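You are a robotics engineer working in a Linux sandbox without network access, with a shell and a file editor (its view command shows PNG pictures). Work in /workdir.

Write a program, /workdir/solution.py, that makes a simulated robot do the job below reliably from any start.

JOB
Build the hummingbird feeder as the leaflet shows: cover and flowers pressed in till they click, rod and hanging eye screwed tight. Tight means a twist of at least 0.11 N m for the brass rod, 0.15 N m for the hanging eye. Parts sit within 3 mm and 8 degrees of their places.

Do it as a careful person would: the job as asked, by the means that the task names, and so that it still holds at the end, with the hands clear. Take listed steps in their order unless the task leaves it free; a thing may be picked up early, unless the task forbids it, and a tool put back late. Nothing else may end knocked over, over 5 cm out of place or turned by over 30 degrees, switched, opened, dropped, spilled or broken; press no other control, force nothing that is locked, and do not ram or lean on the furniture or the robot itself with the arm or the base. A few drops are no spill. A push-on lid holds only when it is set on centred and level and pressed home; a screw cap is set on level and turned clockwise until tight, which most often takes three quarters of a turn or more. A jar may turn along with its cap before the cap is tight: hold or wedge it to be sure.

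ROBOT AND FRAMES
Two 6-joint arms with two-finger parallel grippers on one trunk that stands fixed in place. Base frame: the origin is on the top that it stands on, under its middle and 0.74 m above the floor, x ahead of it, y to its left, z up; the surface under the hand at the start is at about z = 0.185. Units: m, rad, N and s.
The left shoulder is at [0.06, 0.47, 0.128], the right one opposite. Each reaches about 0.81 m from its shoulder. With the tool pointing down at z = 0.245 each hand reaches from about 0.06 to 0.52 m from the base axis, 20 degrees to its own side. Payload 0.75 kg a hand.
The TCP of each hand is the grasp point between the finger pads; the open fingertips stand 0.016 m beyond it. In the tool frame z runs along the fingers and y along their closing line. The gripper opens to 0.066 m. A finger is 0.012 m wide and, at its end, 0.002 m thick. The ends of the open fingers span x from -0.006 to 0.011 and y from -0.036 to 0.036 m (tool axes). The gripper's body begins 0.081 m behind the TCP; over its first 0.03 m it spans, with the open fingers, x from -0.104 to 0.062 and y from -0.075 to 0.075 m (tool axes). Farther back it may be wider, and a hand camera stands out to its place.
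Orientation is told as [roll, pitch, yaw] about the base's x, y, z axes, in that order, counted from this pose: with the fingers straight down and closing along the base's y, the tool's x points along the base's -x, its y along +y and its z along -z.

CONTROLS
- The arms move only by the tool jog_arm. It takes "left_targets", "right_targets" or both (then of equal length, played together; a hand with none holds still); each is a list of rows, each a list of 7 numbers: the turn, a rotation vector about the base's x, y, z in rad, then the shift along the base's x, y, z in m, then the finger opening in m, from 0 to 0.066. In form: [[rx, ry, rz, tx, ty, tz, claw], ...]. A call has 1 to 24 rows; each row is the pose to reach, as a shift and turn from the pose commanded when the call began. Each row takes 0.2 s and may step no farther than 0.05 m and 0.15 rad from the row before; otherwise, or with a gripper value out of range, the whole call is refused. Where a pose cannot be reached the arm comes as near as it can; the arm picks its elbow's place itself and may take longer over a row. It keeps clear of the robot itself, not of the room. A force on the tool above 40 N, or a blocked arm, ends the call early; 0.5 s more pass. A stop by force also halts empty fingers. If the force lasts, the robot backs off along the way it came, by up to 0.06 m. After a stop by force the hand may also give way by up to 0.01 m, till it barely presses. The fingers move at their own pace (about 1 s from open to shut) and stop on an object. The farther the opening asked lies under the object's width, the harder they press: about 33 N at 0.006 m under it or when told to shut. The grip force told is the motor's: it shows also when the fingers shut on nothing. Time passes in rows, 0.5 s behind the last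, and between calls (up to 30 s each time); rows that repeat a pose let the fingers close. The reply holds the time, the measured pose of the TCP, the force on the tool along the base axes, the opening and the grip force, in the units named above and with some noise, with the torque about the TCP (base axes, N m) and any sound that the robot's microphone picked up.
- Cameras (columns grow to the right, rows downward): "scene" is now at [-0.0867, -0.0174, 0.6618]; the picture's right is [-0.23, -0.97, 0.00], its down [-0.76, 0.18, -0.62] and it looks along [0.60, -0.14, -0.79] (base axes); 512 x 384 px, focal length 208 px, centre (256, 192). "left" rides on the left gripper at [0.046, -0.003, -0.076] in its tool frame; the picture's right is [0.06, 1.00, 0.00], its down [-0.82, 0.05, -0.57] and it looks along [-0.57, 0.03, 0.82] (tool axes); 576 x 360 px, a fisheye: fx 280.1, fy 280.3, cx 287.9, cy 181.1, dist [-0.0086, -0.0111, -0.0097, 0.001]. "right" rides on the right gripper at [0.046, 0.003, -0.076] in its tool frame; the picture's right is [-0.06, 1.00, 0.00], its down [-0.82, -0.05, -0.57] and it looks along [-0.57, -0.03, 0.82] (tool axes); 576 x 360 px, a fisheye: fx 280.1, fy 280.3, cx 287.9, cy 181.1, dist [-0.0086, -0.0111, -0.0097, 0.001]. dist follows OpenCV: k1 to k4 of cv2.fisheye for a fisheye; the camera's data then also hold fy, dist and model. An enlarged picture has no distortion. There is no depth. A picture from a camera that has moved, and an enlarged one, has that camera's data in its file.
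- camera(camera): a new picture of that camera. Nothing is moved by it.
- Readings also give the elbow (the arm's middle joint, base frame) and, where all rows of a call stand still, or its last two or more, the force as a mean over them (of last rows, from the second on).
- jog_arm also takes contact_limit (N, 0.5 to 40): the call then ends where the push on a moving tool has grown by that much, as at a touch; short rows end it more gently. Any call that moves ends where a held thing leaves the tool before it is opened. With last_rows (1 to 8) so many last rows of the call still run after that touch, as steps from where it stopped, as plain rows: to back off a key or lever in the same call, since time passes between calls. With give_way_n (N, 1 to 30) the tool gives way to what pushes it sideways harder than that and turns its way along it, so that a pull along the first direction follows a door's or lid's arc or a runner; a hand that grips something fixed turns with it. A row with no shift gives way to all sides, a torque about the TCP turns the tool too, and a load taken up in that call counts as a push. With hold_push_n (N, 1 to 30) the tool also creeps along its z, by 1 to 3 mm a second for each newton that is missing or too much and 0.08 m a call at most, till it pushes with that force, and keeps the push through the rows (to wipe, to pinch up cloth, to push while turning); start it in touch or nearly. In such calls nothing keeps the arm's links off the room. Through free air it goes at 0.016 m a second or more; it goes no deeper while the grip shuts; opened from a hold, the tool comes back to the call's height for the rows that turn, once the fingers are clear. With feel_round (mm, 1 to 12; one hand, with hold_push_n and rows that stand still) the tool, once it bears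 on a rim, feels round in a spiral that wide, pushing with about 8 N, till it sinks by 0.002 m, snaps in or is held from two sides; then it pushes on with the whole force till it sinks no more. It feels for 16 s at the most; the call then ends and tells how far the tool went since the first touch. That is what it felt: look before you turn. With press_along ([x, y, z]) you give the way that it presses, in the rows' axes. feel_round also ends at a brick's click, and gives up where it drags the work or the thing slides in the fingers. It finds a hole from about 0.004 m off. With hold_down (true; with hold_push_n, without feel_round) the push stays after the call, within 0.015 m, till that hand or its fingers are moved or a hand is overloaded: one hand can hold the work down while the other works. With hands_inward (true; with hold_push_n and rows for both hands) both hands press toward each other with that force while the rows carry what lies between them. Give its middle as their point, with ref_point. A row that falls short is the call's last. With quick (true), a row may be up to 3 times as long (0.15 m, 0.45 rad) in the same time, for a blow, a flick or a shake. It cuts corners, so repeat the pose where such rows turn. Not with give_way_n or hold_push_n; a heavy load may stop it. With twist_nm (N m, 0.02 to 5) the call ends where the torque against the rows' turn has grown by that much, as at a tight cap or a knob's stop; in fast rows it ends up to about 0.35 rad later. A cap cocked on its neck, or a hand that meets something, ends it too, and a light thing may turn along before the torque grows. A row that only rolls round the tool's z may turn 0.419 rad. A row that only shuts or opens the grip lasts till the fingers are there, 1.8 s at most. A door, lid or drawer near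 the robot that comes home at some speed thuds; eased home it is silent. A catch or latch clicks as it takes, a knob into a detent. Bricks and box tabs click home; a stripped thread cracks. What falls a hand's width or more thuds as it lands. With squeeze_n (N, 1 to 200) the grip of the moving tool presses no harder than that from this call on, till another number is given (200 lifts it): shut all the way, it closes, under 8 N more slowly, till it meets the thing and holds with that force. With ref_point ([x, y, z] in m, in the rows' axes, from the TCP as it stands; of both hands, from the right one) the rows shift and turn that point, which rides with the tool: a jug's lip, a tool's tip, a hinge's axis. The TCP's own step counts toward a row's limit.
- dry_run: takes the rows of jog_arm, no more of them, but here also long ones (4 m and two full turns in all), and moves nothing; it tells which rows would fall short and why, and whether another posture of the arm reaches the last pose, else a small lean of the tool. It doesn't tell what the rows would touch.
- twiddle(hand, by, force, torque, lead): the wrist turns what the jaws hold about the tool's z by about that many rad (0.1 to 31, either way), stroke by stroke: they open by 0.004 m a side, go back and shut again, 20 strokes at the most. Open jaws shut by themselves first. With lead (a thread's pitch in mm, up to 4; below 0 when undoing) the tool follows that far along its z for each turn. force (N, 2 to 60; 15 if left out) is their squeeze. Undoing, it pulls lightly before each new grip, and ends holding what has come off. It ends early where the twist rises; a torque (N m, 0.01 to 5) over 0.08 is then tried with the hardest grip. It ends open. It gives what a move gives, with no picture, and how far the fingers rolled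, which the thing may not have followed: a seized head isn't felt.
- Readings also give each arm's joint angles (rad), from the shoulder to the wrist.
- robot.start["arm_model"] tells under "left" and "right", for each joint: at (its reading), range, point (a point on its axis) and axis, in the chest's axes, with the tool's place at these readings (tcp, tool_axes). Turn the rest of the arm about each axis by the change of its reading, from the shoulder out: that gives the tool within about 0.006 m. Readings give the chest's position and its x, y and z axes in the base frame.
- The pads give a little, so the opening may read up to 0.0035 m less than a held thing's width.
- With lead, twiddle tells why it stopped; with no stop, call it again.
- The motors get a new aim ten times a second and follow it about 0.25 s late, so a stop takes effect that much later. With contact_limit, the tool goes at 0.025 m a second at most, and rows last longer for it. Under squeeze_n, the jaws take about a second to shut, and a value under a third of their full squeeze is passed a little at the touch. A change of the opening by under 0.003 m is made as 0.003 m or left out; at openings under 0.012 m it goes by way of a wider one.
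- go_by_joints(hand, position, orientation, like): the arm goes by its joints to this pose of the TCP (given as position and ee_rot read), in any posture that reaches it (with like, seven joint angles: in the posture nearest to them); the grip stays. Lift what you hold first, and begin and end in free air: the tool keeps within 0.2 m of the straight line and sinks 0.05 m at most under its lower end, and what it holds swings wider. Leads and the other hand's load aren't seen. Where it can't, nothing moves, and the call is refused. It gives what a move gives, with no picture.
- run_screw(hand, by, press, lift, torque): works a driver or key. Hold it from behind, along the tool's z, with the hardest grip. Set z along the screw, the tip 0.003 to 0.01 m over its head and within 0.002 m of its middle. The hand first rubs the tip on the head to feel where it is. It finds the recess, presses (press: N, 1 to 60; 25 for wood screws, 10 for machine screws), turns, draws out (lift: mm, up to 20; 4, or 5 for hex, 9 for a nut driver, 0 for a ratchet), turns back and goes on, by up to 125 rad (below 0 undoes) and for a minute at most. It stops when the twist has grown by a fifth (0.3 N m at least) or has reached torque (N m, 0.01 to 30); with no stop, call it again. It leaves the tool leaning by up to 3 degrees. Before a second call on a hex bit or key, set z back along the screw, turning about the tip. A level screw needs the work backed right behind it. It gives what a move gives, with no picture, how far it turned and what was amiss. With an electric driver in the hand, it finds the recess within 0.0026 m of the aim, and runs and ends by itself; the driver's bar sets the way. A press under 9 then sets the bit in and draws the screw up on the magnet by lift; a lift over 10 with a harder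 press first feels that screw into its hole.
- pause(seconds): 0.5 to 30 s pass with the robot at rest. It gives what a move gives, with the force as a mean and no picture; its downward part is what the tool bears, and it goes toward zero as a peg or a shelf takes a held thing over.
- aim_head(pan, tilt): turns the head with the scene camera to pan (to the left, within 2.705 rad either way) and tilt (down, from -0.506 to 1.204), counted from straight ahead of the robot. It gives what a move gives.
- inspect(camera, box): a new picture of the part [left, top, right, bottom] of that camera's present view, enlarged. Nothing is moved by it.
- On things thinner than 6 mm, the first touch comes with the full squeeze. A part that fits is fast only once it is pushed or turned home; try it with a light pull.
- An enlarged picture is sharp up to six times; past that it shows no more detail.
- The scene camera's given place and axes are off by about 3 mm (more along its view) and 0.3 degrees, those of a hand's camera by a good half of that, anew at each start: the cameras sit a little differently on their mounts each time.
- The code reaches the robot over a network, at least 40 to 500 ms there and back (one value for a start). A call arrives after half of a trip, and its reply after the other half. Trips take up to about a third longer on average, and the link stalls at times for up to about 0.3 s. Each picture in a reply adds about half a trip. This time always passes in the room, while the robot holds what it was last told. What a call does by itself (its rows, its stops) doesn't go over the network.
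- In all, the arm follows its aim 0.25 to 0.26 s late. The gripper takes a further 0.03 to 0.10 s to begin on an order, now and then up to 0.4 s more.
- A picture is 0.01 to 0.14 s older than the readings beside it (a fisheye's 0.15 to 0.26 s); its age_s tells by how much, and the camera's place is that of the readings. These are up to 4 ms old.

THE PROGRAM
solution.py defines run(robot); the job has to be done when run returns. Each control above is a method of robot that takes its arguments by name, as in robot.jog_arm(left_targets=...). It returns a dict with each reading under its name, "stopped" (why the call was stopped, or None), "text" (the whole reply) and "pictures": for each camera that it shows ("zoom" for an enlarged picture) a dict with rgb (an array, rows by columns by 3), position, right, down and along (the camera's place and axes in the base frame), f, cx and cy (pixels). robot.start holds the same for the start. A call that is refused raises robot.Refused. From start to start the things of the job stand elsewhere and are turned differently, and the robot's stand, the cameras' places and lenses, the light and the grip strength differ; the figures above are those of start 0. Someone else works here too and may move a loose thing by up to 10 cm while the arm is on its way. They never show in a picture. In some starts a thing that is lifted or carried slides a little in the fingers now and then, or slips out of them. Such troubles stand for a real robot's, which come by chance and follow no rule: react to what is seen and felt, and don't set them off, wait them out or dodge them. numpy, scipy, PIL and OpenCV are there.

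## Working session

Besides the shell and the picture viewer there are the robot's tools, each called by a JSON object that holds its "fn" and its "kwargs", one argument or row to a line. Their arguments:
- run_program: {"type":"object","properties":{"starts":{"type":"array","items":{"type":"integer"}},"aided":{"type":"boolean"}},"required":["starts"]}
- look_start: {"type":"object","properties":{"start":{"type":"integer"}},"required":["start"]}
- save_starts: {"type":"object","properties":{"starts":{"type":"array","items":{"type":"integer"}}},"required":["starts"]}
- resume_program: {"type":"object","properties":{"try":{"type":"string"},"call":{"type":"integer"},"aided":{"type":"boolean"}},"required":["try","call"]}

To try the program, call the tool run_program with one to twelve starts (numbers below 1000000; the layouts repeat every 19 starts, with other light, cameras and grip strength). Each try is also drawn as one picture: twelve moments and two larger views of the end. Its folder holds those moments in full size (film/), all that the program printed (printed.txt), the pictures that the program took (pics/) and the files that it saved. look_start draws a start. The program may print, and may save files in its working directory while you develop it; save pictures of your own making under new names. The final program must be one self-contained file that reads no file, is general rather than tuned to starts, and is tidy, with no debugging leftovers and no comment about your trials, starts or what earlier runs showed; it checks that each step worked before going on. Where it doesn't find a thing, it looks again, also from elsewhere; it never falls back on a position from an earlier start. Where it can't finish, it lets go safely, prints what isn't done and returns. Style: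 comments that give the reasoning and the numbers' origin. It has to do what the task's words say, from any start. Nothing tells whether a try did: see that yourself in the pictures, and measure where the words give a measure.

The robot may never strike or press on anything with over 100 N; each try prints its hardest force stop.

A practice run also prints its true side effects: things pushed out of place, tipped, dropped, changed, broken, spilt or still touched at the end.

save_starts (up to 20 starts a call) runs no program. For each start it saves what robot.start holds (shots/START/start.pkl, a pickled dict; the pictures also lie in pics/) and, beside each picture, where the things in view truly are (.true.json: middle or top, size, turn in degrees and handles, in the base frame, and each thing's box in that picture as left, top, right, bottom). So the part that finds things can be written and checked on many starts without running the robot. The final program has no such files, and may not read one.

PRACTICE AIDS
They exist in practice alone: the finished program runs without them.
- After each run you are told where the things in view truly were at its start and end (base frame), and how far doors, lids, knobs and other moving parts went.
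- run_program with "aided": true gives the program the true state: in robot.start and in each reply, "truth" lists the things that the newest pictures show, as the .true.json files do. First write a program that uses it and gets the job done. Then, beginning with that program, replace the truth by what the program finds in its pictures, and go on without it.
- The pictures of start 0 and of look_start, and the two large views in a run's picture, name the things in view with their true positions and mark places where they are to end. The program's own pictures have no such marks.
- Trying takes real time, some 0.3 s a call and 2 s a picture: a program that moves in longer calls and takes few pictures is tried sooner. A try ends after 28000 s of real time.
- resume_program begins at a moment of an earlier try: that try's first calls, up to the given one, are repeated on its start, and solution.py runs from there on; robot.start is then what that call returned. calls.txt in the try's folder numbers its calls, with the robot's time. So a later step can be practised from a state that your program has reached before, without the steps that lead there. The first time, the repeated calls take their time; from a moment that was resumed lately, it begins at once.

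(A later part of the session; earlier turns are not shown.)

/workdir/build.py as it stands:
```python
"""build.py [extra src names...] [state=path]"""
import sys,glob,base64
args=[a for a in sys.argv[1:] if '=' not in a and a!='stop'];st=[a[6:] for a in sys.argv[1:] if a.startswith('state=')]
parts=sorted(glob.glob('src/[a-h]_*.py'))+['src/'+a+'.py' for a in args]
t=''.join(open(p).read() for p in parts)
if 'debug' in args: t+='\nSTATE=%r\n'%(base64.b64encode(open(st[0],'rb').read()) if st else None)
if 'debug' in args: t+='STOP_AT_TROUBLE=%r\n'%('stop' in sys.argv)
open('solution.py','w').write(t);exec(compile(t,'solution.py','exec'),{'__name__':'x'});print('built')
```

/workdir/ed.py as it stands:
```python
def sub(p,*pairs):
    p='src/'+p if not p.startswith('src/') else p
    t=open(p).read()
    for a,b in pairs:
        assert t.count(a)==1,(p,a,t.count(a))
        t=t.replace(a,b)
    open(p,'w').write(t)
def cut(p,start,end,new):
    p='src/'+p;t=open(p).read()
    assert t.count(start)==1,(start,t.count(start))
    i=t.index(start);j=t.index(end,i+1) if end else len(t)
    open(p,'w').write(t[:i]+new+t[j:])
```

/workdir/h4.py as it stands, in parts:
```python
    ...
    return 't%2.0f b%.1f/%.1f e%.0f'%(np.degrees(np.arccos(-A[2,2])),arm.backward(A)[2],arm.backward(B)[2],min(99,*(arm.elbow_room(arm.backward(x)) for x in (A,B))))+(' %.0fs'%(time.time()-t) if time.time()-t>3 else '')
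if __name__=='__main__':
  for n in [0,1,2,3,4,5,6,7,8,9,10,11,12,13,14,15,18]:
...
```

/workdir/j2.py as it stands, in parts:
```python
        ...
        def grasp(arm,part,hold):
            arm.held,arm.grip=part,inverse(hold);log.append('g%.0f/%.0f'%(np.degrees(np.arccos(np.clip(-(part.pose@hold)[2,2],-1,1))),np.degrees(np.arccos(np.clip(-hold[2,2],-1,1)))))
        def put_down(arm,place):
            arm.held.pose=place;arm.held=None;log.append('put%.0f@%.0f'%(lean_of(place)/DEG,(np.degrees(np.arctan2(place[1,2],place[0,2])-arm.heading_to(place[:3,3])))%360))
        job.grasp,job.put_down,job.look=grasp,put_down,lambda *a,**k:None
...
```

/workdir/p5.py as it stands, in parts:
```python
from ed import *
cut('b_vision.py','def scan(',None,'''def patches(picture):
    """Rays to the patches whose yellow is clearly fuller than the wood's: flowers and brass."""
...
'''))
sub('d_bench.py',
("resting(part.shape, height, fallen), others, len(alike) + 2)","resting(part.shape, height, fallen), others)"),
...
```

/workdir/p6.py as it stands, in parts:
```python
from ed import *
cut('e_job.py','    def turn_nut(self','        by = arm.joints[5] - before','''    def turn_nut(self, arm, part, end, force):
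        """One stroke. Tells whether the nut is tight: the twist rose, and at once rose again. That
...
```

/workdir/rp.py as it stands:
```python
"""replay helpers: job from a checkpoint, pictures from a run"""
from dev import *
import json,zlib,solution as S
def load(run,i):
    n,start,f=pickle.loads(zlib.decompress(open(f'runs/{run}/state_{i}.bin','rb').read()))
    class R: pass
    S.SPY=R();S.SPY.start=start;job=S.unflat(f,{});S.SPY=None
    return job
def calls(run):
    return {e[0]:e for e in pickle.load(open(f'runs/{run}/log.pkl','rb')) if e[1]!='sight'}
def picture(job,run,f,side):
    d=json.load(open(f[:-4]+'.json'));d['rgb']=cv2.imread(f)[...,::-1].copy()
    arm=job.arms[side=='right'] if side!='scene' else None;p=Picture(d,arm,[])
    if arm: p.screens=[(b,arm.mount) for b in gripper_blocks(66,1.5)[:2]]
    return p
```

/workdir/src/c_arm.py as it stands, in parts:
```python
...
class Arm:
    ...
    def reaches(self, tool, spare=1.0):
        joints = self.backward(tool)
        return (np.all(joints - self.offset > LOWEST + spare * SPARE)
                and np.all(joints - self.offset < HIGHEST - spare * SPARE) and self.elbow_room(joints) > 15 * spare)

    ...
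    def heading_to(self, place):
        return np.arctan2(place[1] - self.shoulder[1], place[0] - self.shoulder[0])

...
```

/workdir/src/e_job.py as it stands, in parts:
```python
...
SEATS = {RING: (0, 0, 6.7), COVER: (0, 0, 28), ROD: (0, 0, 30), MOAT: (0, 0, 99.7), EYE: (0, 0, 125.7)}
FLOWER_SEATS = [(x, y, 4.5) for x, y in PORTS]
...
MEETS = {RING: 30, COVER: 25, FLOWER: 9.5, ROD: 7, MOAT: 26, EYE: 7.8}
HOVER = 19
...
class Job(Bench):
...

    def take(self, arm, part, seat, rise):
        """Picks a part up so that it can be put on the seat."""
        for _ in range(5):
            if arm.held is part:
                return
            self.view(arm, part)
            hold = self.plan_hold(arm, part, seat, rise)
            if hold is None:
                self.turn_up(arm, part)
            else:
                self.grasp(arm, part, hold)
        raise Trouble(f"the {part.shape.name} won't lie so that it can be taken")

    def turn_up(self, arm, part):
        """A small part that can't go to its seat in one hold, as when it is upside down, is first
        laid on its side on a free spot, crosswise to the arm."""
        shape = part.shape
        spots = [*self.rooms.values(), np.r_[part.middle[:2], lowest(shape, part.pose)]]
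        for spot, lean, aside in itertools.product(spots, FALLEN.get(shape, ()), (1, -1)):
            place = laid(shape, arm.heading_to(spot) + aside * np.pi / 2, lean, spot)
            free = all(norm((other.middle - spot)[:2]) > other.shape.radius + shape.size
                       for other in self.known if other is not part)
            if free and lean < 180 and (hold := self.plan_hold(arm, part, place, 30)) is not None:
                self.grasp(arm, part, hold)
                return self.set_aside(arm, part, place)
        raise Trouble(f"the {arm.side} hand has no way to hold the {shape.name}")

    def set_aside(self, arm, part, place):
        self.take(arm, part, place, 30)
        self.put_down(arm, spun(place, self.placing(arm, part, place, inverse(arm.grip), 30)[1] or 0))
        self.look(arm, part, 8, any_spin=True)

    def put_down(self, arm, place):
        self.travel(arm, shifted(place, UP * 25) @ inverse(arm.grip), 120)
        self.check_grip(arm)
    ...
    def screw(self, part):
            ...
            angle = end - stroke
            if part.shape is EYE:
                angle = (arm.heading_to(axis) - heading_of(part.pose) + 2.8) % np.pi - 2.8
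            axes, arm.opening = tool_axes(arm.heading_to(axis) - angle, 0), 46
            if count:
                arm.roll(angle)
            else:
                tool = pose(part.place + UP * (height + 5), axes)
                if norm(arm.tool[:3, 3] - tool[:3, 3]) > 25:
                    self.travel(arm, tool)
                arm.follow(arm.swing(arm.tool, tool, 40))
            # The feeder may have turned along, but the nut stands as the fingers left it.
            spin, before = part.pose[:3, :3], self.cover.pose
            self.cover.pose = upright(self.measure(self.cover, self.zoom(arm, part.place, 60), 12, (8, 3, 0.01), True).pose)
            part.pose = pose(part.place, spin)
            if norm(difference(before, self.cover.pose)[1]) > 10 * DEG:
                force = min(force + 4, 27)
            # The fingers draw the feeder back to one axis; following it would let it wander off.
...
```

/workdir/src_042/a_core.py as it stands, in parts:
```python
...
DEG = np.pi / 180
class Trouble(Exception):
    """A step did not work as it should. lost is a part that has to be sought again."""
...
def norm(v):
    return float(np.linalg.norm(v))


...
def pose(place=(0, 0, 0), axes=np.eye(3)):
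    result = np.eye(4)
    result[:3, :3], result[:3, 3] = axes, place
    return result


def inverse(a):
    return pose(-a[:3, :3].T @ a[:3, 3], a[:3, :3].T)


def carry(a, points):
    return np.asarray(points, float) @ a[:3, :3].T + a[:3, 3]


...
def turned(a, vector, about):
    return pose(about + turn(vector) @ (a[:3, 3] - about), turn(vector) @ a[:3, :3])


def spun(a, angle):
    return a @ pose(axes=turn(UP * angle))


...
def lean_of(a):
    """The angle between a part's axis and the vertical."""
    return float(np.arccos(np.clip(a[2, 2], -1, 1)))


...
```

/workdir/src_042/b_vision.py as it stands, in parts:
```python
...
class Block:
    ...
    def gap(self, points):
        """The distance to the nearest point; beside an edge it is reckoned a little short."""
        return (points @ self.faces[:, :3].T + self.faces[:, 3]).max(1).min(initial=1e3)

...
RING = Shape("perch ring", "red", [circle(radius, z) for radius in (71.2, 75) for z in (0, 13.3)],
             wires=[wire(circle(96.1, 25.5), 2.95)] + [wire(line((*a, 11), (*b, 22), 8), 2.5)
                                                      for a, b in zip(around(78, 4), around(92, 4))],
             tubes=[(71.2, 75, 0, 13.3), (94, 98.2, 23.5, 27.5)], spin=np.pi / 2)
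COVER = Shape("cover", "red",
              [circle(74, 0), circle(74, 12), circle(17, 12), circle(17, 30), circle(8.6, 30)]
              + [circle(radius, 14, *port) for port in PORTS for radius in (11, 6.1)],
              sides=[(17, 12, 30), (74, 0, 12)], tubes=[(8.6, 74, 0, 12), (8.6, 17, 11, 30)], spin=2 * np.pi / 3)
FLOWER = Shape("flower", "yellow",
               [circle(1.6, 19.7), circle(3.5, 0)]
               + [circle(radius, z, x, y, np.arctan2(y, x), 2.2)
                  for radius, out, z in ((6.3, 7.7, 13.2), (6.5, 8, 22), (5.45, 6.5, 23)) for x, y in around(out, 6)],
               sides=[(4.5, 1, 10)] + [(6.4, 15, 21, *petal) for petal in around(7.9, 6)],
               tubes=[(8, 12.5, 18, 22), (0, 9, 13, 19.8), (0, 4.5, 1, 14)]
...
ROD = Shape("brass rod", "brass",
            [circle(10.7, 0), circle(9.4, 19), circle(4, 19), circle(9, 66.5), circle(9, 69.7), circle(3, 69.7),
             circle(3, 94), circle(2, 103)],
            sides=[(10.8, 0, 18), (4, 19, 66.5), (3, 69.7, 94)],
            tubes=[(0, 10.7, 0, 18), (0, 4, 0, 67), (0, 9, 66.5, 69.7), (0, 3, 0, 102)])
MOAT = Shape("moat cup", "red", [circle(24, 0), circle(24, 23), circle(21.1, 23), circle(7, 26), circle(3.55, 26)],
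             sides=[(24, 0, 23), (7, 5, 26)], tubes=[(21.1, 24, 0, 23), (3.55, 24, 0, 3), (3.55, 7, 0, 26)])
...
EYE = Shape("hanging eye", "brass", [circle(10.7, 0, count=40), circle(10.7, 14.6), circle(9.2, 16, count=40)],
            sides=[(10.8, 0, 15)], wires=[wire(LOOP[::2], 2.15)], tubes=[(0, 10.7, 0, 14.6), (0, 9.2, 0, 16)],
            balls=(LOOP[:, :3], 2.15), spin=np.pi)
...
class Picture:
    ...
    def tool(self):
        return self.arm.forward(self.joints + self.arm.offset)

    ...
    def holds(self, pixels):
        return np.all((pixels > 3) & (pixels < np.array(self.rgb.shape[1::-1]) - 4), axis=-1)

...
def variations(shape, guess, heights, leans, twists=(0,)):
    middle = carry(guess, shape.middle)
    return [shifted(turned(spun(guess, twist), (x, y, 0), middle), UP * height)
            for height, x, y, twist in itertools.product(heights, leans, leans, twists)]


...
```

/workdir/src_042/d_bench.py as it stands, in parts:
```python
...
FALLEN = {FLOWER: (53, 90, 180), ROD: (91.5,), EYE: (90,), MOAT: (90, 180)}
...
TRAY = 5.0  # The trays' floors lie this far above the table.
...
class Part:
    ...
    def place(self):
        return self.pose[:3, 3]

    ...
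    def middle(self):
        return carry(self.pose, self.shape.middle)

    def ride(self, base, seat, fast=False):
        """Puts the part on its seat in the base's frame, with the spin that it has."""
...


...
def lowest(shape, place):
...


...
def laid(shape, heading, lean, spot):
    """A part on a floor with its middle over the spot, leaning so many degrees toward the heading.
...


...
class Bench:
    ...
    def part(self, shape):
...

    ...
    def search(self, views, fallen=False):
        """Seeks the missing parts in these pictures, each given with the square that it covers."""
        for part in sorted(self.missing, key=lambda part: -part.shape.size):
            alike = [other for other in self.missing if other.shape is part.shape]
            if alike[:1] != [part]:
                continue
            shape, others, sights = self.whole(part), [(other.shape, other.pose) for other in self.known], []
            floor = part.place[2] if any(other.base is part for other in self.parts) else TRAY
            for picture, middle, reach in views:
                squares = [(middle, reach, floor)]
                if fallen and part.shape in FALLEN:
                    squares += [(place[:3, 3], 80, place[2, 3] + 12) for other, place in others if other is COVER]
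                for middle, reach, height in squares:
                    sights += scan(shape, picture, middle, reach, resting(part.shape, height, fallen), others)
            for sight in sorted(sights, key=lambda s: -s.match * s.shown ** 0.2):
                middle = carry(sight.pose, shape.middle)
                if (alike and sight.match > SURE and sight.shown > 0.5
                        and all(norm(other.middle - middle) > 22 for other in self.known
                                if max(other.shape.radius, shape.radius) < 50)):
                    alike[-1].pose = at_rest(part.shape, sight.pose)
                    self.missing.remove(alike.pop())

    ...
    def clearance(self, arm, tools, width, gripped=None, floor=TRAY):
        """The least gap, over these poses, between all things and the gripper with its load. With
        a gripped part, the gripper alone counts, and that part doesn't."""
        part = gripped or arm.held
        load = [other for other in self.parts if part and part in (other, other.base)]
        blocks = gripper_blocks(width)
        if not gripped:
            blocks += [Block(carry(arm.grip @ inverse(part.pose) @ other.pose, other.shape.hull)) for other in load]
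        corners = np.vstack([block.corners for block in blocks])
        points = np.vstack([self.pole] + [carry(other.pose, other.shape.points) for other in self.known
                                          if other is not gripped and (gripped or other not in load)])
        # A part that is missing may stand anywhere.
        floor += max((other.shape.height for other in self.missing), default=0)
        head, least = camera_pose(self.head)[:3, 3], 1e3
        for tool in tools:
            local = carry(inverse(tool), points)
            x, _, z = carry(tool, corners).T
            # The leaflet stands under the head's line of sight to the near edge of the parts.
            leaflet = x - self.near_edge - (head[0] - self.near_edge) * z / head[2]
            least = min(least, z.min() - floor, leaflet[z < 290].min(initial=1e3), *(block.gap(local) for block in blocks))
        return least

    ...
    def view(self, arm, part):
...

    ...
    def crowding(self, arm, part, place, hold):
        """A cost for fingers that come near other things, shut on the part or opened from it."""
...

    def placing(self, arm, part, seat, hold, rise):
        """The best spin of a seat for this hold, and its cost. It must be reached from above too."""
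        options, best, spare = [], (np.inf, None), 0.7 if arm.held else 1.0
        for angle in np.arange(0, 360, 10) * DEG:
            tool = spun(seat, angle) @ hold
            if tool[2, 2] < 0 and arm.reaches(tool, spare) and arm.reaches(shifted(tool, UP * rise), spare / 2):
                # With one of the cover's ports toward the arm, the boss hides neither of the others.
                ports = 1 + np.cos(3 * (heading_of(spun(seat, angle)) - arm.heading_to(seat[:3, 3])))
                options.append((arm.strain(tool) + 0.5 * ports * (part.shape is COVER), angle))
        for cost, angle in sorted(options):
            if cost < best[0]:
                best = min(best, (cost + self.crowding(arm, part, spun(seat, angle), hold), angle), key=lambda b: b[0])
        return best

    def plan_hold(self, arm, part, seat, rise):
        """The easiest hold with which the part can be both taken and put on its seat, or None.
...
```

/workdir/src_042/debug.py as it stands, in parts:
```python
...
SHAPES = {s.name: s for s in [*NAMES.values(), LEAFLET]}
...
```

{"fn": "resume_program", "kwargs": {
  "try": "042_start5",
  "call": 115,
  "aided": true
}}

```text
start 5: the program ran to its end; ended at 1388 s after 673 calls; force stops 0; side effects: none; picture: runs/043_start5/film.png
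truly, at the start (base frame, m): nectar basin middle [0.489, -0.014, 0.033], turned 44.0 degrees; perch ring middle [0.427, -0.27, 0.02], turned 86.0 degrees; ant moat cup middle [0.596, -0.222, 0.018], turned 86.0 degrees; feeder cover middle [0.425, 0.24, 0.02], turned 90.0 degrees; flower port middle [0.585, 0.181, 0.019], turned 90.0 degrees; flower port middle [0.585, 0.241, 0.019], turned 90.0 degrees; flower port middle [0.517, 0.389, 0.012], turned 97.0 degrees; brass rod middle [0.593, -0.294, 0.057], turned 86.0 degrees; hanging eye middle [0.589, -0.354, 0.029], turned 86.0 degrees; breakfast plate middle [0.255, -0.78, 0.196], turned 180.0 degrees; blender speed dial middle [0.102, -0.8, 0.27], turned to 0.0 degrees (shut 0.0, open 120.0); feeder leaflet middle [0.18, -0.01, 0.133], turned 90.0 degrees; flower tray middle [0.465, 0.24, 0.009], turned 90.0 degrees; blender middle [0.01, -0.8, 0.26], turned 90.0 degrees; berry bowl middle [0.295, -0.985, 0.208], turned 180.0 degrees
truly, at the end (base frame, m): nectar basin middle [0.426, -0.266, 0.038], turned 25.0 degrees; perch ring middle [0.427, -0.265, 0.026], turned 63.0 degrees; ant moat cup middle [0.597, -0.227, 0.018], turned 89.0 degrees; feeder cover middle [0.426, -0.266, 0.048], turned 60.0 degrees; flower port middle [0.468, -0.29, 0.049], turned 28.0 degrees; flower port middle [0.385, -0.29, 0.049], turned 139.0 degrees; flower port middle [0.426, -0.218, 0.049], turned 10.0 degrees; brass rod middle [0.388, 0.009, 0.01], turned -119.0 degrees; hanging eye middle [0.589, -0.354, 0.029], turned 86.0 degrees; breakfast plate middle [0.255, -0.78, 0.196], turned 180.0 degrees; perch tray middle [0.477, -0.273, 0.007], turned 86.0 degrees; flower tray middle [0.464, 0.24, 0.009], turned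 90.0 degrees
truly, parts that move: blender speed dial turns from 0 (shut) to 120 (open) degrees: 0 at the start, 0 to 0 on the way, 0 at the end
23.2] [11.3 -1.8] F [-13. -18.  -0.] Tz 0.01 roll -1.559 w 38.0 | 426 -266 6 y25.0 t0
 [733] sight_of brass rod by right m0.77 s0.91 at [431.6 -25.7  39.1] moved [ 0.2 -1.1  0.2] [ 0.3  0.3 -1.1]
   733 grasp r tilt12 [415.2 -14.6  50.2] [11.4 -1.6] F [  1.   0. -10.] Tz 0.03 roll -1.573 w 20.8 | 388 9 -14 y-123.0 t92
 [736] sight_of brass rod by right m0.77 s0.92 at [433.6 -24.   37. ] moved [-0.2  0.2 -0.7] [0.2 0.3 0. ]
 [741] sight_of brass rod by right m0.77 s1.00 at [434.1 -23.7  15. ] moved [-0.2 -1.   3.3] [ 6.6 -8.1  0.2]
 [744] sight_of brass rod by right m0.70 s0.98 at [435.6 -21.3  11.5] moved [ 1.5  2.4 -3.5] [ 3.4 -0.3  0.1]
 [747] sight_of brass rod by right m0.76 s1.00 at [433.5 -23.1  12.4] moved [-2.1 -1.8  0.9] [-4.2  2.9  0.1]
   749 aim r tilt10 [418.1 -11.8  24.8] [ 7.5 -6.9] F [4. 6. 4.] Tz -0.05 roll -1.602 w 38.0 | 426 -266 6 y25.0 t0
 [752] sight_of brass rod by right m0.75 s0.92 at [432.7 -24.2  40.2] moved [ 0.3 -0.9  1.1] [ 0.2  0.3 -0.2]
 [752] sight_of brass rod by right m0.77 s0.94 at [433.5 -24.7  42. ] moved [ 1.  -1.4  3. ] [ 0.4 -0.6 -0.1]
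   752 grasp r tilt10 [417.  -12.   51.5] [ 7.3 -6.9] F [3. 4. 3.] Tz -0.03 roll -1.619 w 20.8 | 388 9 -14 y-123.0 t92
 [755] sight_of brass rod by right m0.80 s0.92 at [433.2 -24.5  35.4] moved [ 0.2 -0.3  1.2] [-2.1  0.7 -0.1]
 [760] sight_of brass rod by right m0.76 s1.00 at [433.9 -22.1  11.7] moved [0.4 1.2 0.3] [-1.7 -0.4  0.2]
 [763] sight_of brass rod by right m0.70 s1.00 at [436.3 -20.8  12.3] moved [2.3 1.3 0.6] [ 2.3 -1.9 -0.2]
 [766] sight_of brass rod by right m0.81 s1.00 at [433.9 -22.7  12.8] moved [-2.3 -1.9  0.5] [-9.3  6.  -0.3]
   770 aim r tilt11 [418.2 -11.3  24.9] [ 9.4 -5.1] F [10. 14.  0.] Tz 0.02 roll -1.589 w 38.0 | 426 -266 6 y25.0 t0
 [773] sight_of brass rod by right m0.75 s0.93 at [432.2 -24.9  40.7] moved [ 0.6 -0.4 -0.2] [ 0.5  0.6 -0.7]
 [773] sight_of brass rod by right m0.75 s0.93 at [432.1 -24.8  40.1] moved [ 0.5 -0.3 -0.7] [ 0.7  0.9 -0.7]
   773 grasp r tilt11 [416.1 -12.9  52.9] [ 9.2 -5.5] F [-0.  0. -9.] Tz 0.01 roll -1.593 w 21.1 | 388 9 -14 y-123.0 t92
 [776] sight_of brass rod by right m0.76 s0.92 at [432.2 -23.9  33.8] moved [-0.1  0.1 -0.4] [0.1 0.1 0. ]
 [781] sight_of brass rod by right m0.79 s1.00 at [432.1 -26.1  14.7] moved [-1.8 -2.5  2.5] [ 4.3 -6.1 -0.2]
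Trying to set the rod on: the brass rod won't lie so that it can be taken.
Not done: set the rod on; screw the rod tight; put on the moat cup; set the eye on; screw the eye tight.
```

```bash
cd /workdir; grep -E "^(##|==|!!|Trying| search|   true)" runs/043_start5/printed.txt | cut -c1-170 | head -70
```

```text
## 4 press in a flower call 115 t 175.4
!! DROP ('flower', 4) from [579.3 177.6  52.3] call 132
   true flower port [585.  180.    7.5] yaw 90.0 tilt 0
   true flower port [584.  241.    7.5] yaw 90.0 tilt 0
   true flower port [517.  389.    0.5] yaw 97.0 tilt 0
Trying to press in a flower: the held thing left the tool (test).
!! recover None call 132
 search 142  [('flower', array([580., 185.,  11.]), 0)] 14s
## 4 press in a flower call 142 t 212.4
== 4 at call 176
## 5 press in a flower call 176 t 271.3
!! DROP ('flower', 5) from [496.2 134.1  81.3] call 194
   true flower port [443.   12.   32.5] yaw 59.0 tilt 0
   true flower port [496.   82.    0.5] yaw -85.0 tilt 180
   true flower port [517.  389.    0.5] yaw 97.0 tilt 0
Trying to press in a flower: the held thing left the tool (test).
!! recover None call 194
 search 204  [] 14s
 search 211  [] 1s
 search 211 fallen [] 3s
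 search 215  [] 2s
 search 215 fallen [] 5s
 search 219  [] 3s
 search 219 fallen [('flower', array([490.,  81.,  26.]), 179)] 16s
## 5 press in a flower call 219 t 350.2
== 5 at call 252
## 6 press in a flower call 252 t 413.5
!! DROP ('flower', 6) from [431.3 245.4  72.2] call 273
   true flower port [443.   12.   32.5] yaw 59.0 tilt 0
   true flower port [450.  251.    3.5] yaw -84.0 tilt 51
   true flower port [371.   53.   32.5] yaw 40.0 tilt 0
Trying to press in a flower: the held thing left the tool (test).
!! recover None call 273
 search 283  [] 11s
 search 290  [] 0s
 search 290 fallen [] 7s
 search 294  [] 2s
 search 294 fallen [('flower', array([438., 246.,   9.]), 51)] 5s
## 6 press in a flower call 294 t 500.1
== 6 at call 328
## 7 set the rod on call 328 t 555.9
!! DROP ('cover+', 0) from [ 441.7 -132.4   90.9] call 344
   true feeder cover [ 449. -122.   36.] yaw 75.0 tilt 6
Trying to set the rod on: the held thing left the tool (test).
!! recover None call 344
 search 354  [('cover', array([ 492., -116.,   31.]), 5)] 16s
## 7 set the rod on call 354 t 599.6
Trying to set the rod on: the cover isn't where it should be.
!! recover cover call 357
 search 367  [('cover', array([ 583., -122.,   31.]), 5)] 20s
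## 7 set the rod on call 367 t 637.9
!! DROP ('brass rod', 0) from [ 575.7 -282.6   46.2] call 412
   true brass rod [ 571.  -282.     5.5] yaw 98.0 tilt 0
Trying to set the rod on: the held thing left the tool (test).
!! recover None call 412
 search 428  [] 10s
 search 435  [] 4s
 search 435 fallen [] 24s
 search 439  [] 6s
 search 439 fallen [('brass rod', array([ 610., -281.,   11.]), 92)] 19s
## 7 set the rod on call 439 t 801.1
Trying to set the rod on: the brass rod won't lie so that it can be taken.
!! recover None call 556
## 7 set the rod on call 563 t 1022.2
Trying to set the rod on: the brass rod won't lie so that it can be taken.
!! recover None call 673
## 7 set the rod on call 680 t 1211.8
Trying to set the rod on: the brass rod won't lie so that it can be taken.
```

```bash
cd /workdir && awk '/DROP \(.brass/{f=1} f' runs/043_start5/printed.txt | head -42 | cut -c1-170
```

```text
!! DROP ('brass rod', 0) from [ 575.7 -282.6   46.2] call 412
   true brass rod [ 571.  -282.     5.5] yaw 98.0 tilt 0
Trying to set the rod on: the held thing left the tool (test).
!! recover None call 412
 [419] sight_of brass rod by right m0.17 s0.58 at [ 605.4 -294.9   53.9] moved [ 3.7 -2.3  0.1] [-0.1  0.2 -0. ]
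 [419] sight_of brass rod by right m0.30 s0.76 at [ 614.  -284.4   43. ] moved [ 12.3   8.2 -10.8] [  7.3 -25.4  -0. ]
 search 428  [] 10s
 [431] sight_of brass rod by right m0.20 s1.00 at [ 612.6 -292.1   35.1] moved [ 4.  -4.2 -1.2] [-0.1 -0.2  0.4]
 [431] sight_of brass rod by right m0.33 s1.00 at [ 612.5 -283.5   17.4] moved [  4.    4.4 -18.9] [ 8.9  3.8 -0. ]
 search 435  [] 4s
 search 435 fallen [] 24s
 search 439  [] 6s
 search 439 fallen [('brass rod', array([ 610., -281.,   11.]), 92)] 19s
## 7 set the rod on call 439 t 801.1
 [442] sight_of brass rod by right m0.78 s1.00 at [ 610.4 -285.2   18.1] moved [ 0.5 -4.4  7.6] [-4.3 -2.9  1. ]
 [445] sight_of brass rod by right m0.70 s1.00 at [ 610.4 -285.3   18.9] moved [ 0.1 -0.1  0.8] [-7.6 -6.9 -0.1]
   451 aim r tilt14 [ 618.4 -276.9   35.3] [13.5  3.7] F [-7. -2. -3.] Tz -0.03 roll -0.453 w 37.7 | 426 -266 6 y25.0 t0
   453 aim r tilt14 [ 618.6 -276.9   34.1] [13.3  4.2] F [5. 2. 1.] Tz 0.02 roll -0.454 w 37.7 | 426 -266 6 y25.0 t0
   456 aim r tilt14 [ 618.5 -276.8   32.3] [13.   4.8] F [ 9.  3. -1.] Tz 0.0 roll -0.457 w 37.7 | 426 -266 6 y25.0 t0
   458 aim r tilt14 [ 618.  -276.8   30.6] [12.7  5.6] F [17.  4.  2.] Tz 0.03 roll -0.464 w 37.4 | 426 -266 6 y25.0 t0
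 [461] sight_of brass rod by right m0.80 s0.83 at [ 608.8 -284.5   40.8] moved [-0.2  1.3  0.1] [ 0.4 -0.6 -2.1]
   461 grasp r tilt13 [ 616.7 -277.3   52.3] [12.1  5.3] F [  0.   1. -10.] Tz -0.01 roll -0.461 w 21.3 | 644 -251 -12 y130.0 t92
 [464] sight_of brass rod by right m0.86 s0.83 at [433.8 -25.2  34.3] moved [ 0.  -0.1  0.2] [-1.1  0.5 -0.1]
 [469] sight_of brass rod by right m0.78 s1.00 at [433.3 -24.4  14.9] moved [-1.1 -1.8  2.5] [-7.6  3.2  0.1]
 [472] sight_of brass rod by right m0.76 s1.00 at [436.9 -23.   11.5] moved [ 3.6  1.4 -3.4] [ 9.6 -5.4  0.8]
 [475] sight_of brass rod by right m0.72 s1.00 at [434.  -23.9  11.5] moved [-2.9 -1.  -0. ] [-4.   3.   0.1]
   479 aim r tilt9 [418.9 -12.3  24.1] [ 6.7 -6.5] F [ 3.  4. -1.] Tz 0.02 roll -1.625 w 38.0 | 426 -266 6 y25.0 t0
 [482] sight_of brass rod by right m0.76 s0.92 at [432.6 -25.5  39.9] moved [ 0.5 -0.2  1.2] [-0.3 -0.5 -0.7]
   482 grasp r tilt9 [417.  -13.6  51.2] [ 6.5 -6.8] F [-18. -24.  -5.] Tz 0.03 roll -1.642 w 21.1 | 387 7 -14 y-124.0 t92
 [485] sight_of brass rod by right m0.76 s0.92 at [433.  -25.4  32.6] moved [-0.1  0.2 -0.4] [0.1 0.1 0. ]
 [490] sight_of brass rod by right m0.78 s1.00 at [437.1 -17.9  13.1] moved [2.8 5.2 1. ] [ 7.1 -7.4  0.3]
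 [493] sight_of brass rod by right m0.71 s0.94 at [438.8 -16.1   8.9] moved [ 1.7  1.9 -4.2] [0.6 0.8 0.1]
 [496] sight_of brass rod by right m0.77 s1.01 at [437.2 -17.6  12.8] moved [-1.6 -1.5  3.9] [ 1.3 -1.6  0.3]
   499 aim r tilt13 [420.4  -8.   24.8] [12.8 -0. ] F [ 3.  4. -1.] Tz -0.04 roll -1.560 w 38.0 | 426 -266 6 y25.0 t0
 [502] sight_of brass rod by right m0.78 s0.92 at [436.  -18.8  40.2] moved [-0.1 -0.6 -0.8] [ 0.3  0.4 -0.3]
   502 grasp r tilt13 [419.2  -8.7  53. ] [13.1  0.4] F [ 9. 12. -7.] Tz 0.01 roll -1.571 w 21.1 | 392 15 -14 y-126.0 t92
 [505] sight_of brass rod by right m0.75 s0.92 at [431.2 -24.   31.8] moved [-0.1  0.1 -0.3] [0.1 0.2 0. ]
 [505] sight_of brass rod by right m0.76 s0.92 at [431.1 -23.9  31.6] moved [-0.1  0.1 -0.6] [-1.1  1.2 -0. ]
 [510] sight_of brass rod by right m0.77 s1.00 at [432.9 -23.6  12.5] moved [-1.1 -0.3  0.9] [-9.9  5.  -0.1]
 [513] sight_of brass rod by right m0.75 s1.00 at [435.6 -22.5  10.9] moved [ 2.7  1.1 -1.6] [-3.8  3.3 -0.4]
 [516] sight_of brass rod by right m0.82 s1.00 at [432.5 -23.9  12.5] moved [-3.1 -1.5  1.6] [ 7.8 -5.9  0.6]
   519 aim r tilt17 [416.  -15.1  25.2] [16.1  5.2] F [ 9. 13.  0.] Tz -0.08 roll -1.519 w 38.0 | 426 -266 6 y25.0 t0
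```

```bash
cd /workdir && cat > j7.py <<'E'
from rp import *
job=load('043_start5',6);L,R=job.arms
job.cover.pose=spun(pose((427,-268,31)),-30*DEG)
rod=job.part(ROD);rod.pose=laid(ROD,145*DEG,91.5,np.array([388,9,0.]))
print(rod.pose)
seat=job.cover.pose@pose(SEATS[ROD])
opts=[(c,h) for c,h in holds(ROD) if (t:=rod.pose@h)[2,2]<-0.4 and abs(t[2,1])<0.4 and R.reaches(t)]
print(len(opts))
for c,h in sorted(opts,key=lambda o:o[0])[:14]:
    t=rod.pose@h;ok=[a for a in range(0,360,10) if R.reaches(spun(seat,a*DEG)@h)]
    print('%.2f'%c,'tilt %.0f'%np.degrees(np.arccos(-t[2,2])),'y %.2f'%t[2,1],'gap %.1f'%job.clearance(R,[t],22,rod,0),'crowd',job.crowding(R,rod,rod.pose,h),'placing',job.placing(R,rod,seat,h,28),len(ok),[round(job.clearance(R,[spun(seat,a*DEG)@h],38,rod)) for a in ok[::3]])
E
python3 j7.py; awk '/DROP \(.cover/{f=1} f' runs/043_start5/printed.txt | head -24 | cut -c1-170
```

```text
[[  0.02  -0.57  -0.82 430.17]
 [ -0.02  -0.82   0.57 -20.53]
 [ -1.     0.    -0.03  10.82]
 [  0.     0.     0.     1.  ]]
20
1.31 tilt 22 y -0.26 gap -17.2 crowd inf placing (np.float64(0.904877275089951), np.float64(3.141592653589793)) 14 [-36, 5, 7, 4, 4]
1.44 tilt 17 y -0.26 gap -2.5 crowd inf placing (inf, None) 11 [-49, 0, -3, -8]
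1.57 tilt 15 y -0.26 gap 3.1 crowd inf placing (inf, None) 8 [-8, -7, -21]
1.70 tilt 16 y -0.26 gap 2.4 crowd inf placing (inf, None) 5 [-16, -16]
1.83 tilt 20 y -0.26 gap 1.5 crowd inf placing (inf, None) 3 [-40]
1.96 tilt 26 y -0.26 gap 0.7 crowd inf placing (inf, None) 1 [-62]
2.09 tilt 32 y -0.26 gap 0.1 crowd inf placing (inf, None) 0 []
2.23 tilt 39 y -0.26 gap -0.5 crowd inf placing (inf, None) 0 []
2.36 tilt 45 y -0.26 gap -1.0 crowd inf placing (inf, None) 0 []
2.49 tilt 53 y -0.26 gap -1.3 crowd inf placing (inf, None) 0 []
3.31 tilt 22 y 0.26 gap 1.1 crowd inf placing (inf, None) 16 [-67, -67, -2, -2, -20, -47]
3.44 tilt 17 y 0.26 gap 2.0 crowd inf placing (inf, None) 15 [-77, -77, -18, -18, -18]
3.57 tilt 15 y 0.26 gap 3.0 crowd inf placing (inf, None) 13 [-94, -68, -32, -32, -68]
3.70 tilt 16 y 0.26 gap 2.8 crowd inf placing (inf, None) 11 [-93, -74, -57, -57]
!! DROP ('cover+', 0) from [ 441.7 -132.4   90.9] call 344
   true feeder cover [ 449. -122.   36.] yaw 75.0 tilt 6
Trying to set the rod on: the held thing left the tool (test).
!! recover None call 344
 search 354  [('cover', array([ 492., -116.,   31.]), 5)] 16s
## 7 set the rod on call 354 t 599.6
 [357] sight_of cover by right m0.13 s0.91 at [ 508.  -114.7   26.2] moved [16.1  1.2 -5. ] [0.1 0.3 4.8]
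 [357] sight_of cover by right m0.16 s0.91 at [ 512.5 -107.6   14.1] moved [ 20.6   8.4 -17.1] [ 3.5 -0.9  4.9]
Trying to set the rod on: the cover isn't where it should be.
!! recover cover call 357
 search 367  [('cover', array([ 583., -122.,   31.]), 5)] 20s
## 7 set the rod on call 367 t 637.9
 [370] sight_of cover by right m0.83 s0.95 at [ 585.2 -131.    35.4] moved [ 2.  -9.1  4.3] [-1.  -0.1 -0.4]
 [373] sight_of cover by right m0.74 s0.74 at [ 584.4 -130.8   35.3] moved [-0.8  0.2 -0.2] [-0.   0.3 -0.4]
   378 aim r tilt26 [ 580.  -131.5   71. ] [19.9 15. ] F [-0.  0. -2.] Tz -0.02 roll -0.315 w 49.9 | 581 -128 8 y41.0 t6
   380 aim r tilt26 [ 580.4 -131.7   69.6] [20. 15.] F [6. 4. 0.] Tz -0.04 roll -0.317 w 49.9 | 581 -128 8 y41.0 t6
 [383] sight_of cover by right m0.69 s0.37 at [ 582.4 -132.5   53.7] moved [-0.3 -0.1  0.7] [-0.2 -0.3  0.2]
 [383] sight_of cover by right m0.69 s0.37 at [ 582.1 -132.1   53.7] moved [-0.6  0.3  0.6] [0.3 0.3 0.4]
   383 grasp r tilt25 [ 579.3 -132.8   87.4] [19.1 14.1] F [  2.   1. -12.] Tz 0.0 roll -0.308 w 32.5 | 580 -129 53 y75.0 t7
 [386] sight_of cover by right m0.65 s0.37 at [ 425.2 -270.1   52.4] moved [-0. -0. -0.] [0.  0.  0.1]
 [386] sight_of cover by right m0.65 s0.37 at [ 425.2 -270.1   52.4] moved [-0.  0. -0.] [0.  0.  0.1]
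 [391] sight_of cover by right m0.79 s0.69 at [ 427.4 -269.2   30.2] moved [ 0.2  1.1 -1.2] [-0.1  0.3  0.3]
 [394] sight_of brass rod by right m0.82 s1.00 at [ 598.7 -295.4    3.8] moved [-4.4 -5.9  6.2] [ 0.1  0.5 -0. ]
 [397] sight_of brass rod by right m0.83 s1.00 at [ 598.1 -294.6    4.7] moved [-0.6  0.8  0.9] [ 0.   0.2 -0. ]
```

```bash
cd /workdir && cat > p7.py <<'E'
from ed import *
cut('e_job.py','    def turn_up(self','    def set_aside(','''    def turn_up(self, arm, part, seat, rise):
        """A small part that can't go to its seat in one hold, as when it is upside down, is first
        put on a free spot, standing or lying so that it can."""
        shape, now = part.shape, part.pose
        spots = [spot for spot in (*self.rooms.values(), np.r_[part.middle[:2], lowest(shape, now)])
                 if all(norm((other.middle - spot)[:2]) > other.shape.radius + shape.size
                        for other in self.known if other is not part)]
        ways = [(0, 0)] + [(lean, aside) for lean in FALLEN.get(shape, ()) if lean < 180
                           for aside in (0, 45, -45, 90, -90, 135, -135, 180)]
        for (lean, aside), spot in itertools.product(ways, spots):
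            part.pose = place = laid(shape, arm.heading_to(spot) + aside * DEG, lean, spot)
            onward = self.plan_hold(arm, part, seat, rise)
            part.pose = now
            if onward is not None and (hold := self.plan_hold(arm, part, place, 30)) is not None:
                self.grasp(arm, part, hold)
                return self.set_aside(arm, part, place)
        raise Trouble(f"the {arm.side} hand has no way to hold the {shape.name}")

''')
sub('e_job.py',("self.turn_up(arm, part)","self.turn_up(arm, part, seat, rise)"),
("""                if norm(arm.tool[:3, 3] - tool[:3, 3]) > 25:
""","""                if norm(arm.tool[:3, 3] - tool[:3, 3]) > 25 or arm.tool[2, 2] > -0.95:
"""))
sub('b_vision.py',("turned(spun(guess, twist), (x, y, 0), middle)","turned(spun(guess, twist), guess[:3, :2] @ (x, y), middle)"))
sub('d_bench.py',("            floor = part.place[2] if any(other.base is part for other in self.parts) else TRAY\n",
"            floor = TRAY - min([0] + [other.local[2, 3] for other in self.parts if other.base is part])\n"))
E
python3 p7.py && python3 build.py debug full && cat > j8.py <<'E'
from rp import *
import sys
from multiprocessing import Pool
def one(case):
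    shape,lean,spot,hd=case;shape=SHAPES[shape];spot=np.array(spot,float)
    job=load('043_start5',6 if shape is not FLOWER else 3);L,R=job.arms;arm=L if shape is FLOWER else R
    if arm is R: job.cover.pose=spun(pose((427,-268,31)),-30*DEG)
    for sh in (ROD,MOAT)[:{MOAT:1,EYE:2}.get(shape,0)]: job.part(sh).ride(job.cover,SEATS[sh],True)
    part=job.part(shape);part.pose=spun(laid(shape,arm.heading_to(spot)+hd*DEG,lean,spot),0.1);log=[]
    job.view=lambda *a:None
    def grasp(arm,part,hold):
        arm.held,arm.grip=part,inverse(hold);log.append('g%.0f/%.0f'%(np.degrees(np.arccos(np.clip(-(part.pose@hold)[2,2],-1,1))),np.degrees(np.arccos(np.clip(-hold[2,2],-1,1)))))
    def put_down(arm,place):
        arm.held.pose=place;arm.held=None;log.append('put%.0f@%.0f'%(lean_of(place)/DEG,(np.degrees(np.arctan2(place[1,2],place[0,2])-arm.heading_to(place[:3,3])))%360))
    job.grasp,job.put_down,job.look=grasp,put_down,lambda *a,**k:None
    seat=job.cover.pose@pose(FLOWER_SEATS[0] if arm is L else SEATS[shape]);t=time.time()
    try: job.take(arm,part,seat,MEETS[shape]+HOVER)
    except Trouble as e: log.append('FAIL')
    return '%d:'%hd+','.join(log)+('(%.0fs)'%(time.time()-t) if time.time()-t>5 else '')
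if __name__=='__main__':
  with Pool(2) as P:
    for shape,spots in ((ROD,[(600,-330,5),(480,-450,0)]),(EYE,[(590,-330,5),(480,-420,0)]),(MOAT,[(590,-250,5)]),(FLOWER,[(610,300,5),(470,230,5)])):
      for lean in FALLEN[shape]:
        for spot in spots:
            print(shape.name,lean,spot,' '.join(P.map(one,[(shape.name,lean,spot,hd) for hd in (range(0,360,45) if lean<180 else [0])])),flush=True)
E
timeout 570 python3 j8.py
```

```text
built
brass rod 91.5 (600, -330, 5) 0:FAIL 45:FAIL 90:FAIL 135:FAIL 180:g17/75,put92@222,g39/53 225:g39/53 270:g39/53 315:g17/75
brass rod 91.5 (480, -450, 0) 0:g39/53 45:g32/60 90:g25/68 135:g25/68 180:g32/60 225:g39/53 270:g39/53 315:g39/53
hanging eye 90 (590, -330, 5) 0:g6/90,put90@47,g10/90 45:g18/75 90:g30/60 135:g16/75 180:g31/60 225:g38/53 270:g38/53 315:g16/75
hanging eye 90 (480, -420, 0) 0:g38/53 45:g30/60 90:g23/68 135:g24/68 180:g30/60 225:g38/53 270:g38/53 315:g38/53
moat cup 90 (590, -250, 5) 0:g6/90 45:g9/90 90:g46/45 135:g16/75 180:g31/60 225:g30/60 270:g45/45 315:g6/90
moat cup 180 (590, -250, 5) 0:g38/142,put90@46,g15/90(7s)multiprocessing.pool.RemoteTraceback: 
"""
Traceback (most recent call last):
  File "/workdir/j8.py", line 6, in one
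    job=load('043_start5',6 if shape is not FLOWER else 3);L,R=job.arms;arm=L if shape is FLOWER else R
  File "/workdir/rp.py", line 5, in load
    n,start,f=pickle.loads(zlib.decompress(open(f'runs/{run}/state_{i}.bin','rb').read()))
                                           ~~~~^^^^^^^^^^^^^^^^^^^^^^^^^^^^^^^^^^
FileNotFoundError: [Errno 2] No such file or directory: 'runs/043_start5/state_3.bin'
"""

The above exception was the direct cause of the following exception:

Traceback (most recent call last):
  File "/workdir/j8.py", line 25, in <module>
    print(shape.name,lean,spot,' '.join(P.map(one,[(shape.name,lean,spot,hd) for hd in (range(0,360,45) if lean<180 else [0])])),flush=True)
                                        ~~~~~^^^^^^^^^^^^^^^^^^^^^^^^^^^^^^^^^^^^^^^^^^^^^^^^^^^^^^^^^^^^^^^^^^^^^^^^^^^^^^^^^^
FileNotFoundError: [Errno 2] No such file or directory: 'runs/043_start5/state_3.bin'
```

```bash
cd /workdir && cat > p8.py <<'E'
from ed import *
cut('e_job.py','    def take(self','    def set_aside(','''    def take(self, arm, part, seat, rise):
        """Picks a part up so that it can be put on the seat."""
        for _ in range(5):
            if arm.held is part:
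                return
            self.view(arm, part)
            # A part that lies flat goes to its seat only with the hand laid low, and then inexactly.
            hold = self.plan_hold(arm, part, seat, rise) if lean_of(part.pose) < 70 * DEG else None
            if hold is None:
                self.turn_up(arm, part)
            else:
                self.grasp(arm, part, hold)
        raise Trouble(f"the {part.shape.name} won't lie so that it can be taken")

    def turn_up(self, arm, part):
        """Stands a small part on a free spot. If no hold allows that, as when it is upside down,
        it is first laid there so that one does."""
        shape, now = part.shape, part.pose
        # The trays are 230 mm wide, so 190 mm out from their middles the table is bare.
        beside = [self.rooms[wide] * (1, 1, 0) + (0, 190 * np.sign(self.rooms[wide][1]), 0) for wide in (RING, COVER)]
        spots = [spot for spot in (*beside, *self.rooms.values(), np.r_[part.middle[:2], lowest(shape, now)])
                 if all(norm((other.middle - spot)[:2]) > other.shape.radius + shape.size
                        for other in self.known if other is not part)]
        ways = [(0, 0)] + [(90, aside) for aside in (135, -135, 90, -90, 180, 45, -45, 0)]
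        for (lean, aside), spot in itertools.product(ways if shape in FALLEN else (), spots):
            part.pose = place = laid(shape, arm.heading_to(spot) + aside * DEG, lean, spot)
            onward = not lean or self.plan_hold(arm, part, pose(spot), 30) is not None
            part.pose = now
            if onward and (hold := self.plan_hold(arm, part, place, 30)) is not None:
                self.grasp(arm, part, hold)
                return self.set_aside(arm, part, place)
        raise Trouble(f"the {arm.side} hand has no way to hold the {shape.name}")

''')
sub('d_bench.py',("            if tool[2, 2] < 0 and arm.reaches","            if tool[2, 2] < -0.4 and arm.reaches"),
("""            x, _, z = carry(tool, corners).T
""","""            x, y, z = carry(tool, corners).T
"""),
("""            least = min(least, z.min() - floor, leaflet[z < 290].min(initial=1e3), *(block.gap(local) for block in blocks))
""","""            # From 600 mm to the side on, there may be a top at z = 185 with dishes on it.
            walls = np.r_[leaflet[z < 290], 600 - abs(y[z < 240])]
            least = min(least, z.min() - floor, walls.min(initial=1e3), *(block.gap(local) for block in blocks))
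"""))
E
python3 p8.py && python3 build.py debug full && sed -i "s/job=load('043_start5',6 if shape is not FLOWER else 3)/job=load('043_start5',6) if shape is not FLOWER else load('042_start5',3)/" j8.py && timeout 570 python3 j8.py
```

```text
built
brass rod 91.5 (600, -330, 5) 0:g6/90,put90@98,g45/45,put0@359,g0/0 45:g15/105,put90@0,g45/45,put0@359,g0/0(6s) 90:FAIL(6s) 135:g13/83,put90@98,g23/68,put90@222,g38/53,put0@305,g8/8(7s) 180:g17/75,put90@222,g45/45,put0@359,g0/0 225:g39/53,put0@305,g8/8 270:g39/53,put0@305,g8/8 315:g17/75,put90@222,g45/45,put0@359,g0/0
brass rod 91.5 (480, -450, 0) 0:g39/53,put0@305,g8/8 45:g32/60,put0@305,g8/8 90:g25/68,put90@222,g45/45,put0@359,g0/0 135:g25/68,put90@222,g45/45,put0@359,g0/0 180:g32/60,put0@305,g8/8 225:g25/68,put90@222,g45/45,put0@359,g0/0 270:g25/68,put90@222,g45/45,put0@359,g0/0 315:g26/68,put90@222,g38/53,put0@305,g8/8
hanging eye 90 (590, -330, 5) 0:g9/83,put90@224,g38/53,put0@305,g8/8 45:g18/75,put90@224,g38/53,put0@305,g8/8 90:g30/60,put0@305,g8/8 135:g16/75,put90@224,g38/53,put0@305,g8/8 180:g31/60,put0@305,g8/8 225:g38/53,put0@305,g8/8 270:g38/53,put0@305,g8/8 315:g16/75,put90@224,g38/53,put0@305,g8/8
hanging eye 90 (480, -420, 0) 0:g38/53,put0@305,g8/8 45:g30/60,put0@305,g8/8 90:g9/83,put90@224,g38/53,put0@305,g8/8 135:g24/68,put90@224,g38/53,put0@305,g8/8 180:g30/60,put0@305,g8/8 225:g23/68,put90@224,g38/53,put0@305,g8/8 270:g23/68,put90@224,g38/53,put0@305,g8/8 315:g38/53,put0@305,g8/8
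moat cup 90 (590, -250, 5) 0:g9/98,put90@136,g23/68,put90@136,g23/68,put90@136,g23/68,put90@136,g23/68,put90@136,FAIL(14s) 45:g9/90,put90@136,g16/75,put90@136,g23/68,put90@136,g23/68,put90@136,g23/68,put90@136,FAIL(14s) 90:g46/45,put0@359,g0/0 135:g45/45,put0@359,g0/0 180:g23/68,put90@136,g16/75,put90@136,g23/68,put90@136,g23/68,put90@136,g23/68,put90@136,FAIL(15s) 225:g46/45,put0@359,g0/0 270:g45/45,put0@359,g0/0 315:g9/98,put90@136,g23/68,put90@136,g23/68,put90@136,g23/68,put90@136,g23/68,put90@136,FAIL(15s)
moat cup 180 (590, -250, 5) 0:g45/135,put90@91,g47/45,put0@359,g0/0(12s)
flower 53 (610, 300, 5) 0:g8/60 45:g7/53 90:g31/23 135:g31/23 180:g23/30 225:g38/15 270:g31/23 315:g8/60
flower 53 (470, 230, 5) 0:g23/30 45:g31/23 90:g38/15 135:g31/23 180:g33/23 225:g31/23 270:g31/23 315:g31/23
flower 90 (610, 300, 5) 0:g9/98,put90@136,g39/53,put0@6,g15/15 45:g16/105,put90@136,g45/45,put0@6,g15/15 90:g38/53,put0@6,g15/15 135:g38/53,put0@6,g15/15 180:g38/53,put0@6,g15/15 225:g38/53,put0@6,g15/15 270:g38/53,put0@6,g15/15 315:g9/98,put90@136,g39/53,put0@6,g15/15
flower 90 (470, 230, 5) 0:g16/75,put90@136,g45/45,put0@6,g15/15 45:g30/60,put0@6,g15/15 90:g38/53,put0@6,g15/15 135:g30/60,put0@6,g15/15 180:g30/60,put0@6,g15/15 225:g30/60,put0@6,g15/15 270:g30/60,put0@6,g15/15 315:g31/60,put0@6,g15/15
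flower 180 (610, 300, 5) 0:g38/142,put90@136,g45/45,put0@6,g15/15
flower 180 (470, 230, 5) 0:g38/142,put90@136,g45/45,put0@6,g15/15(7s)
```

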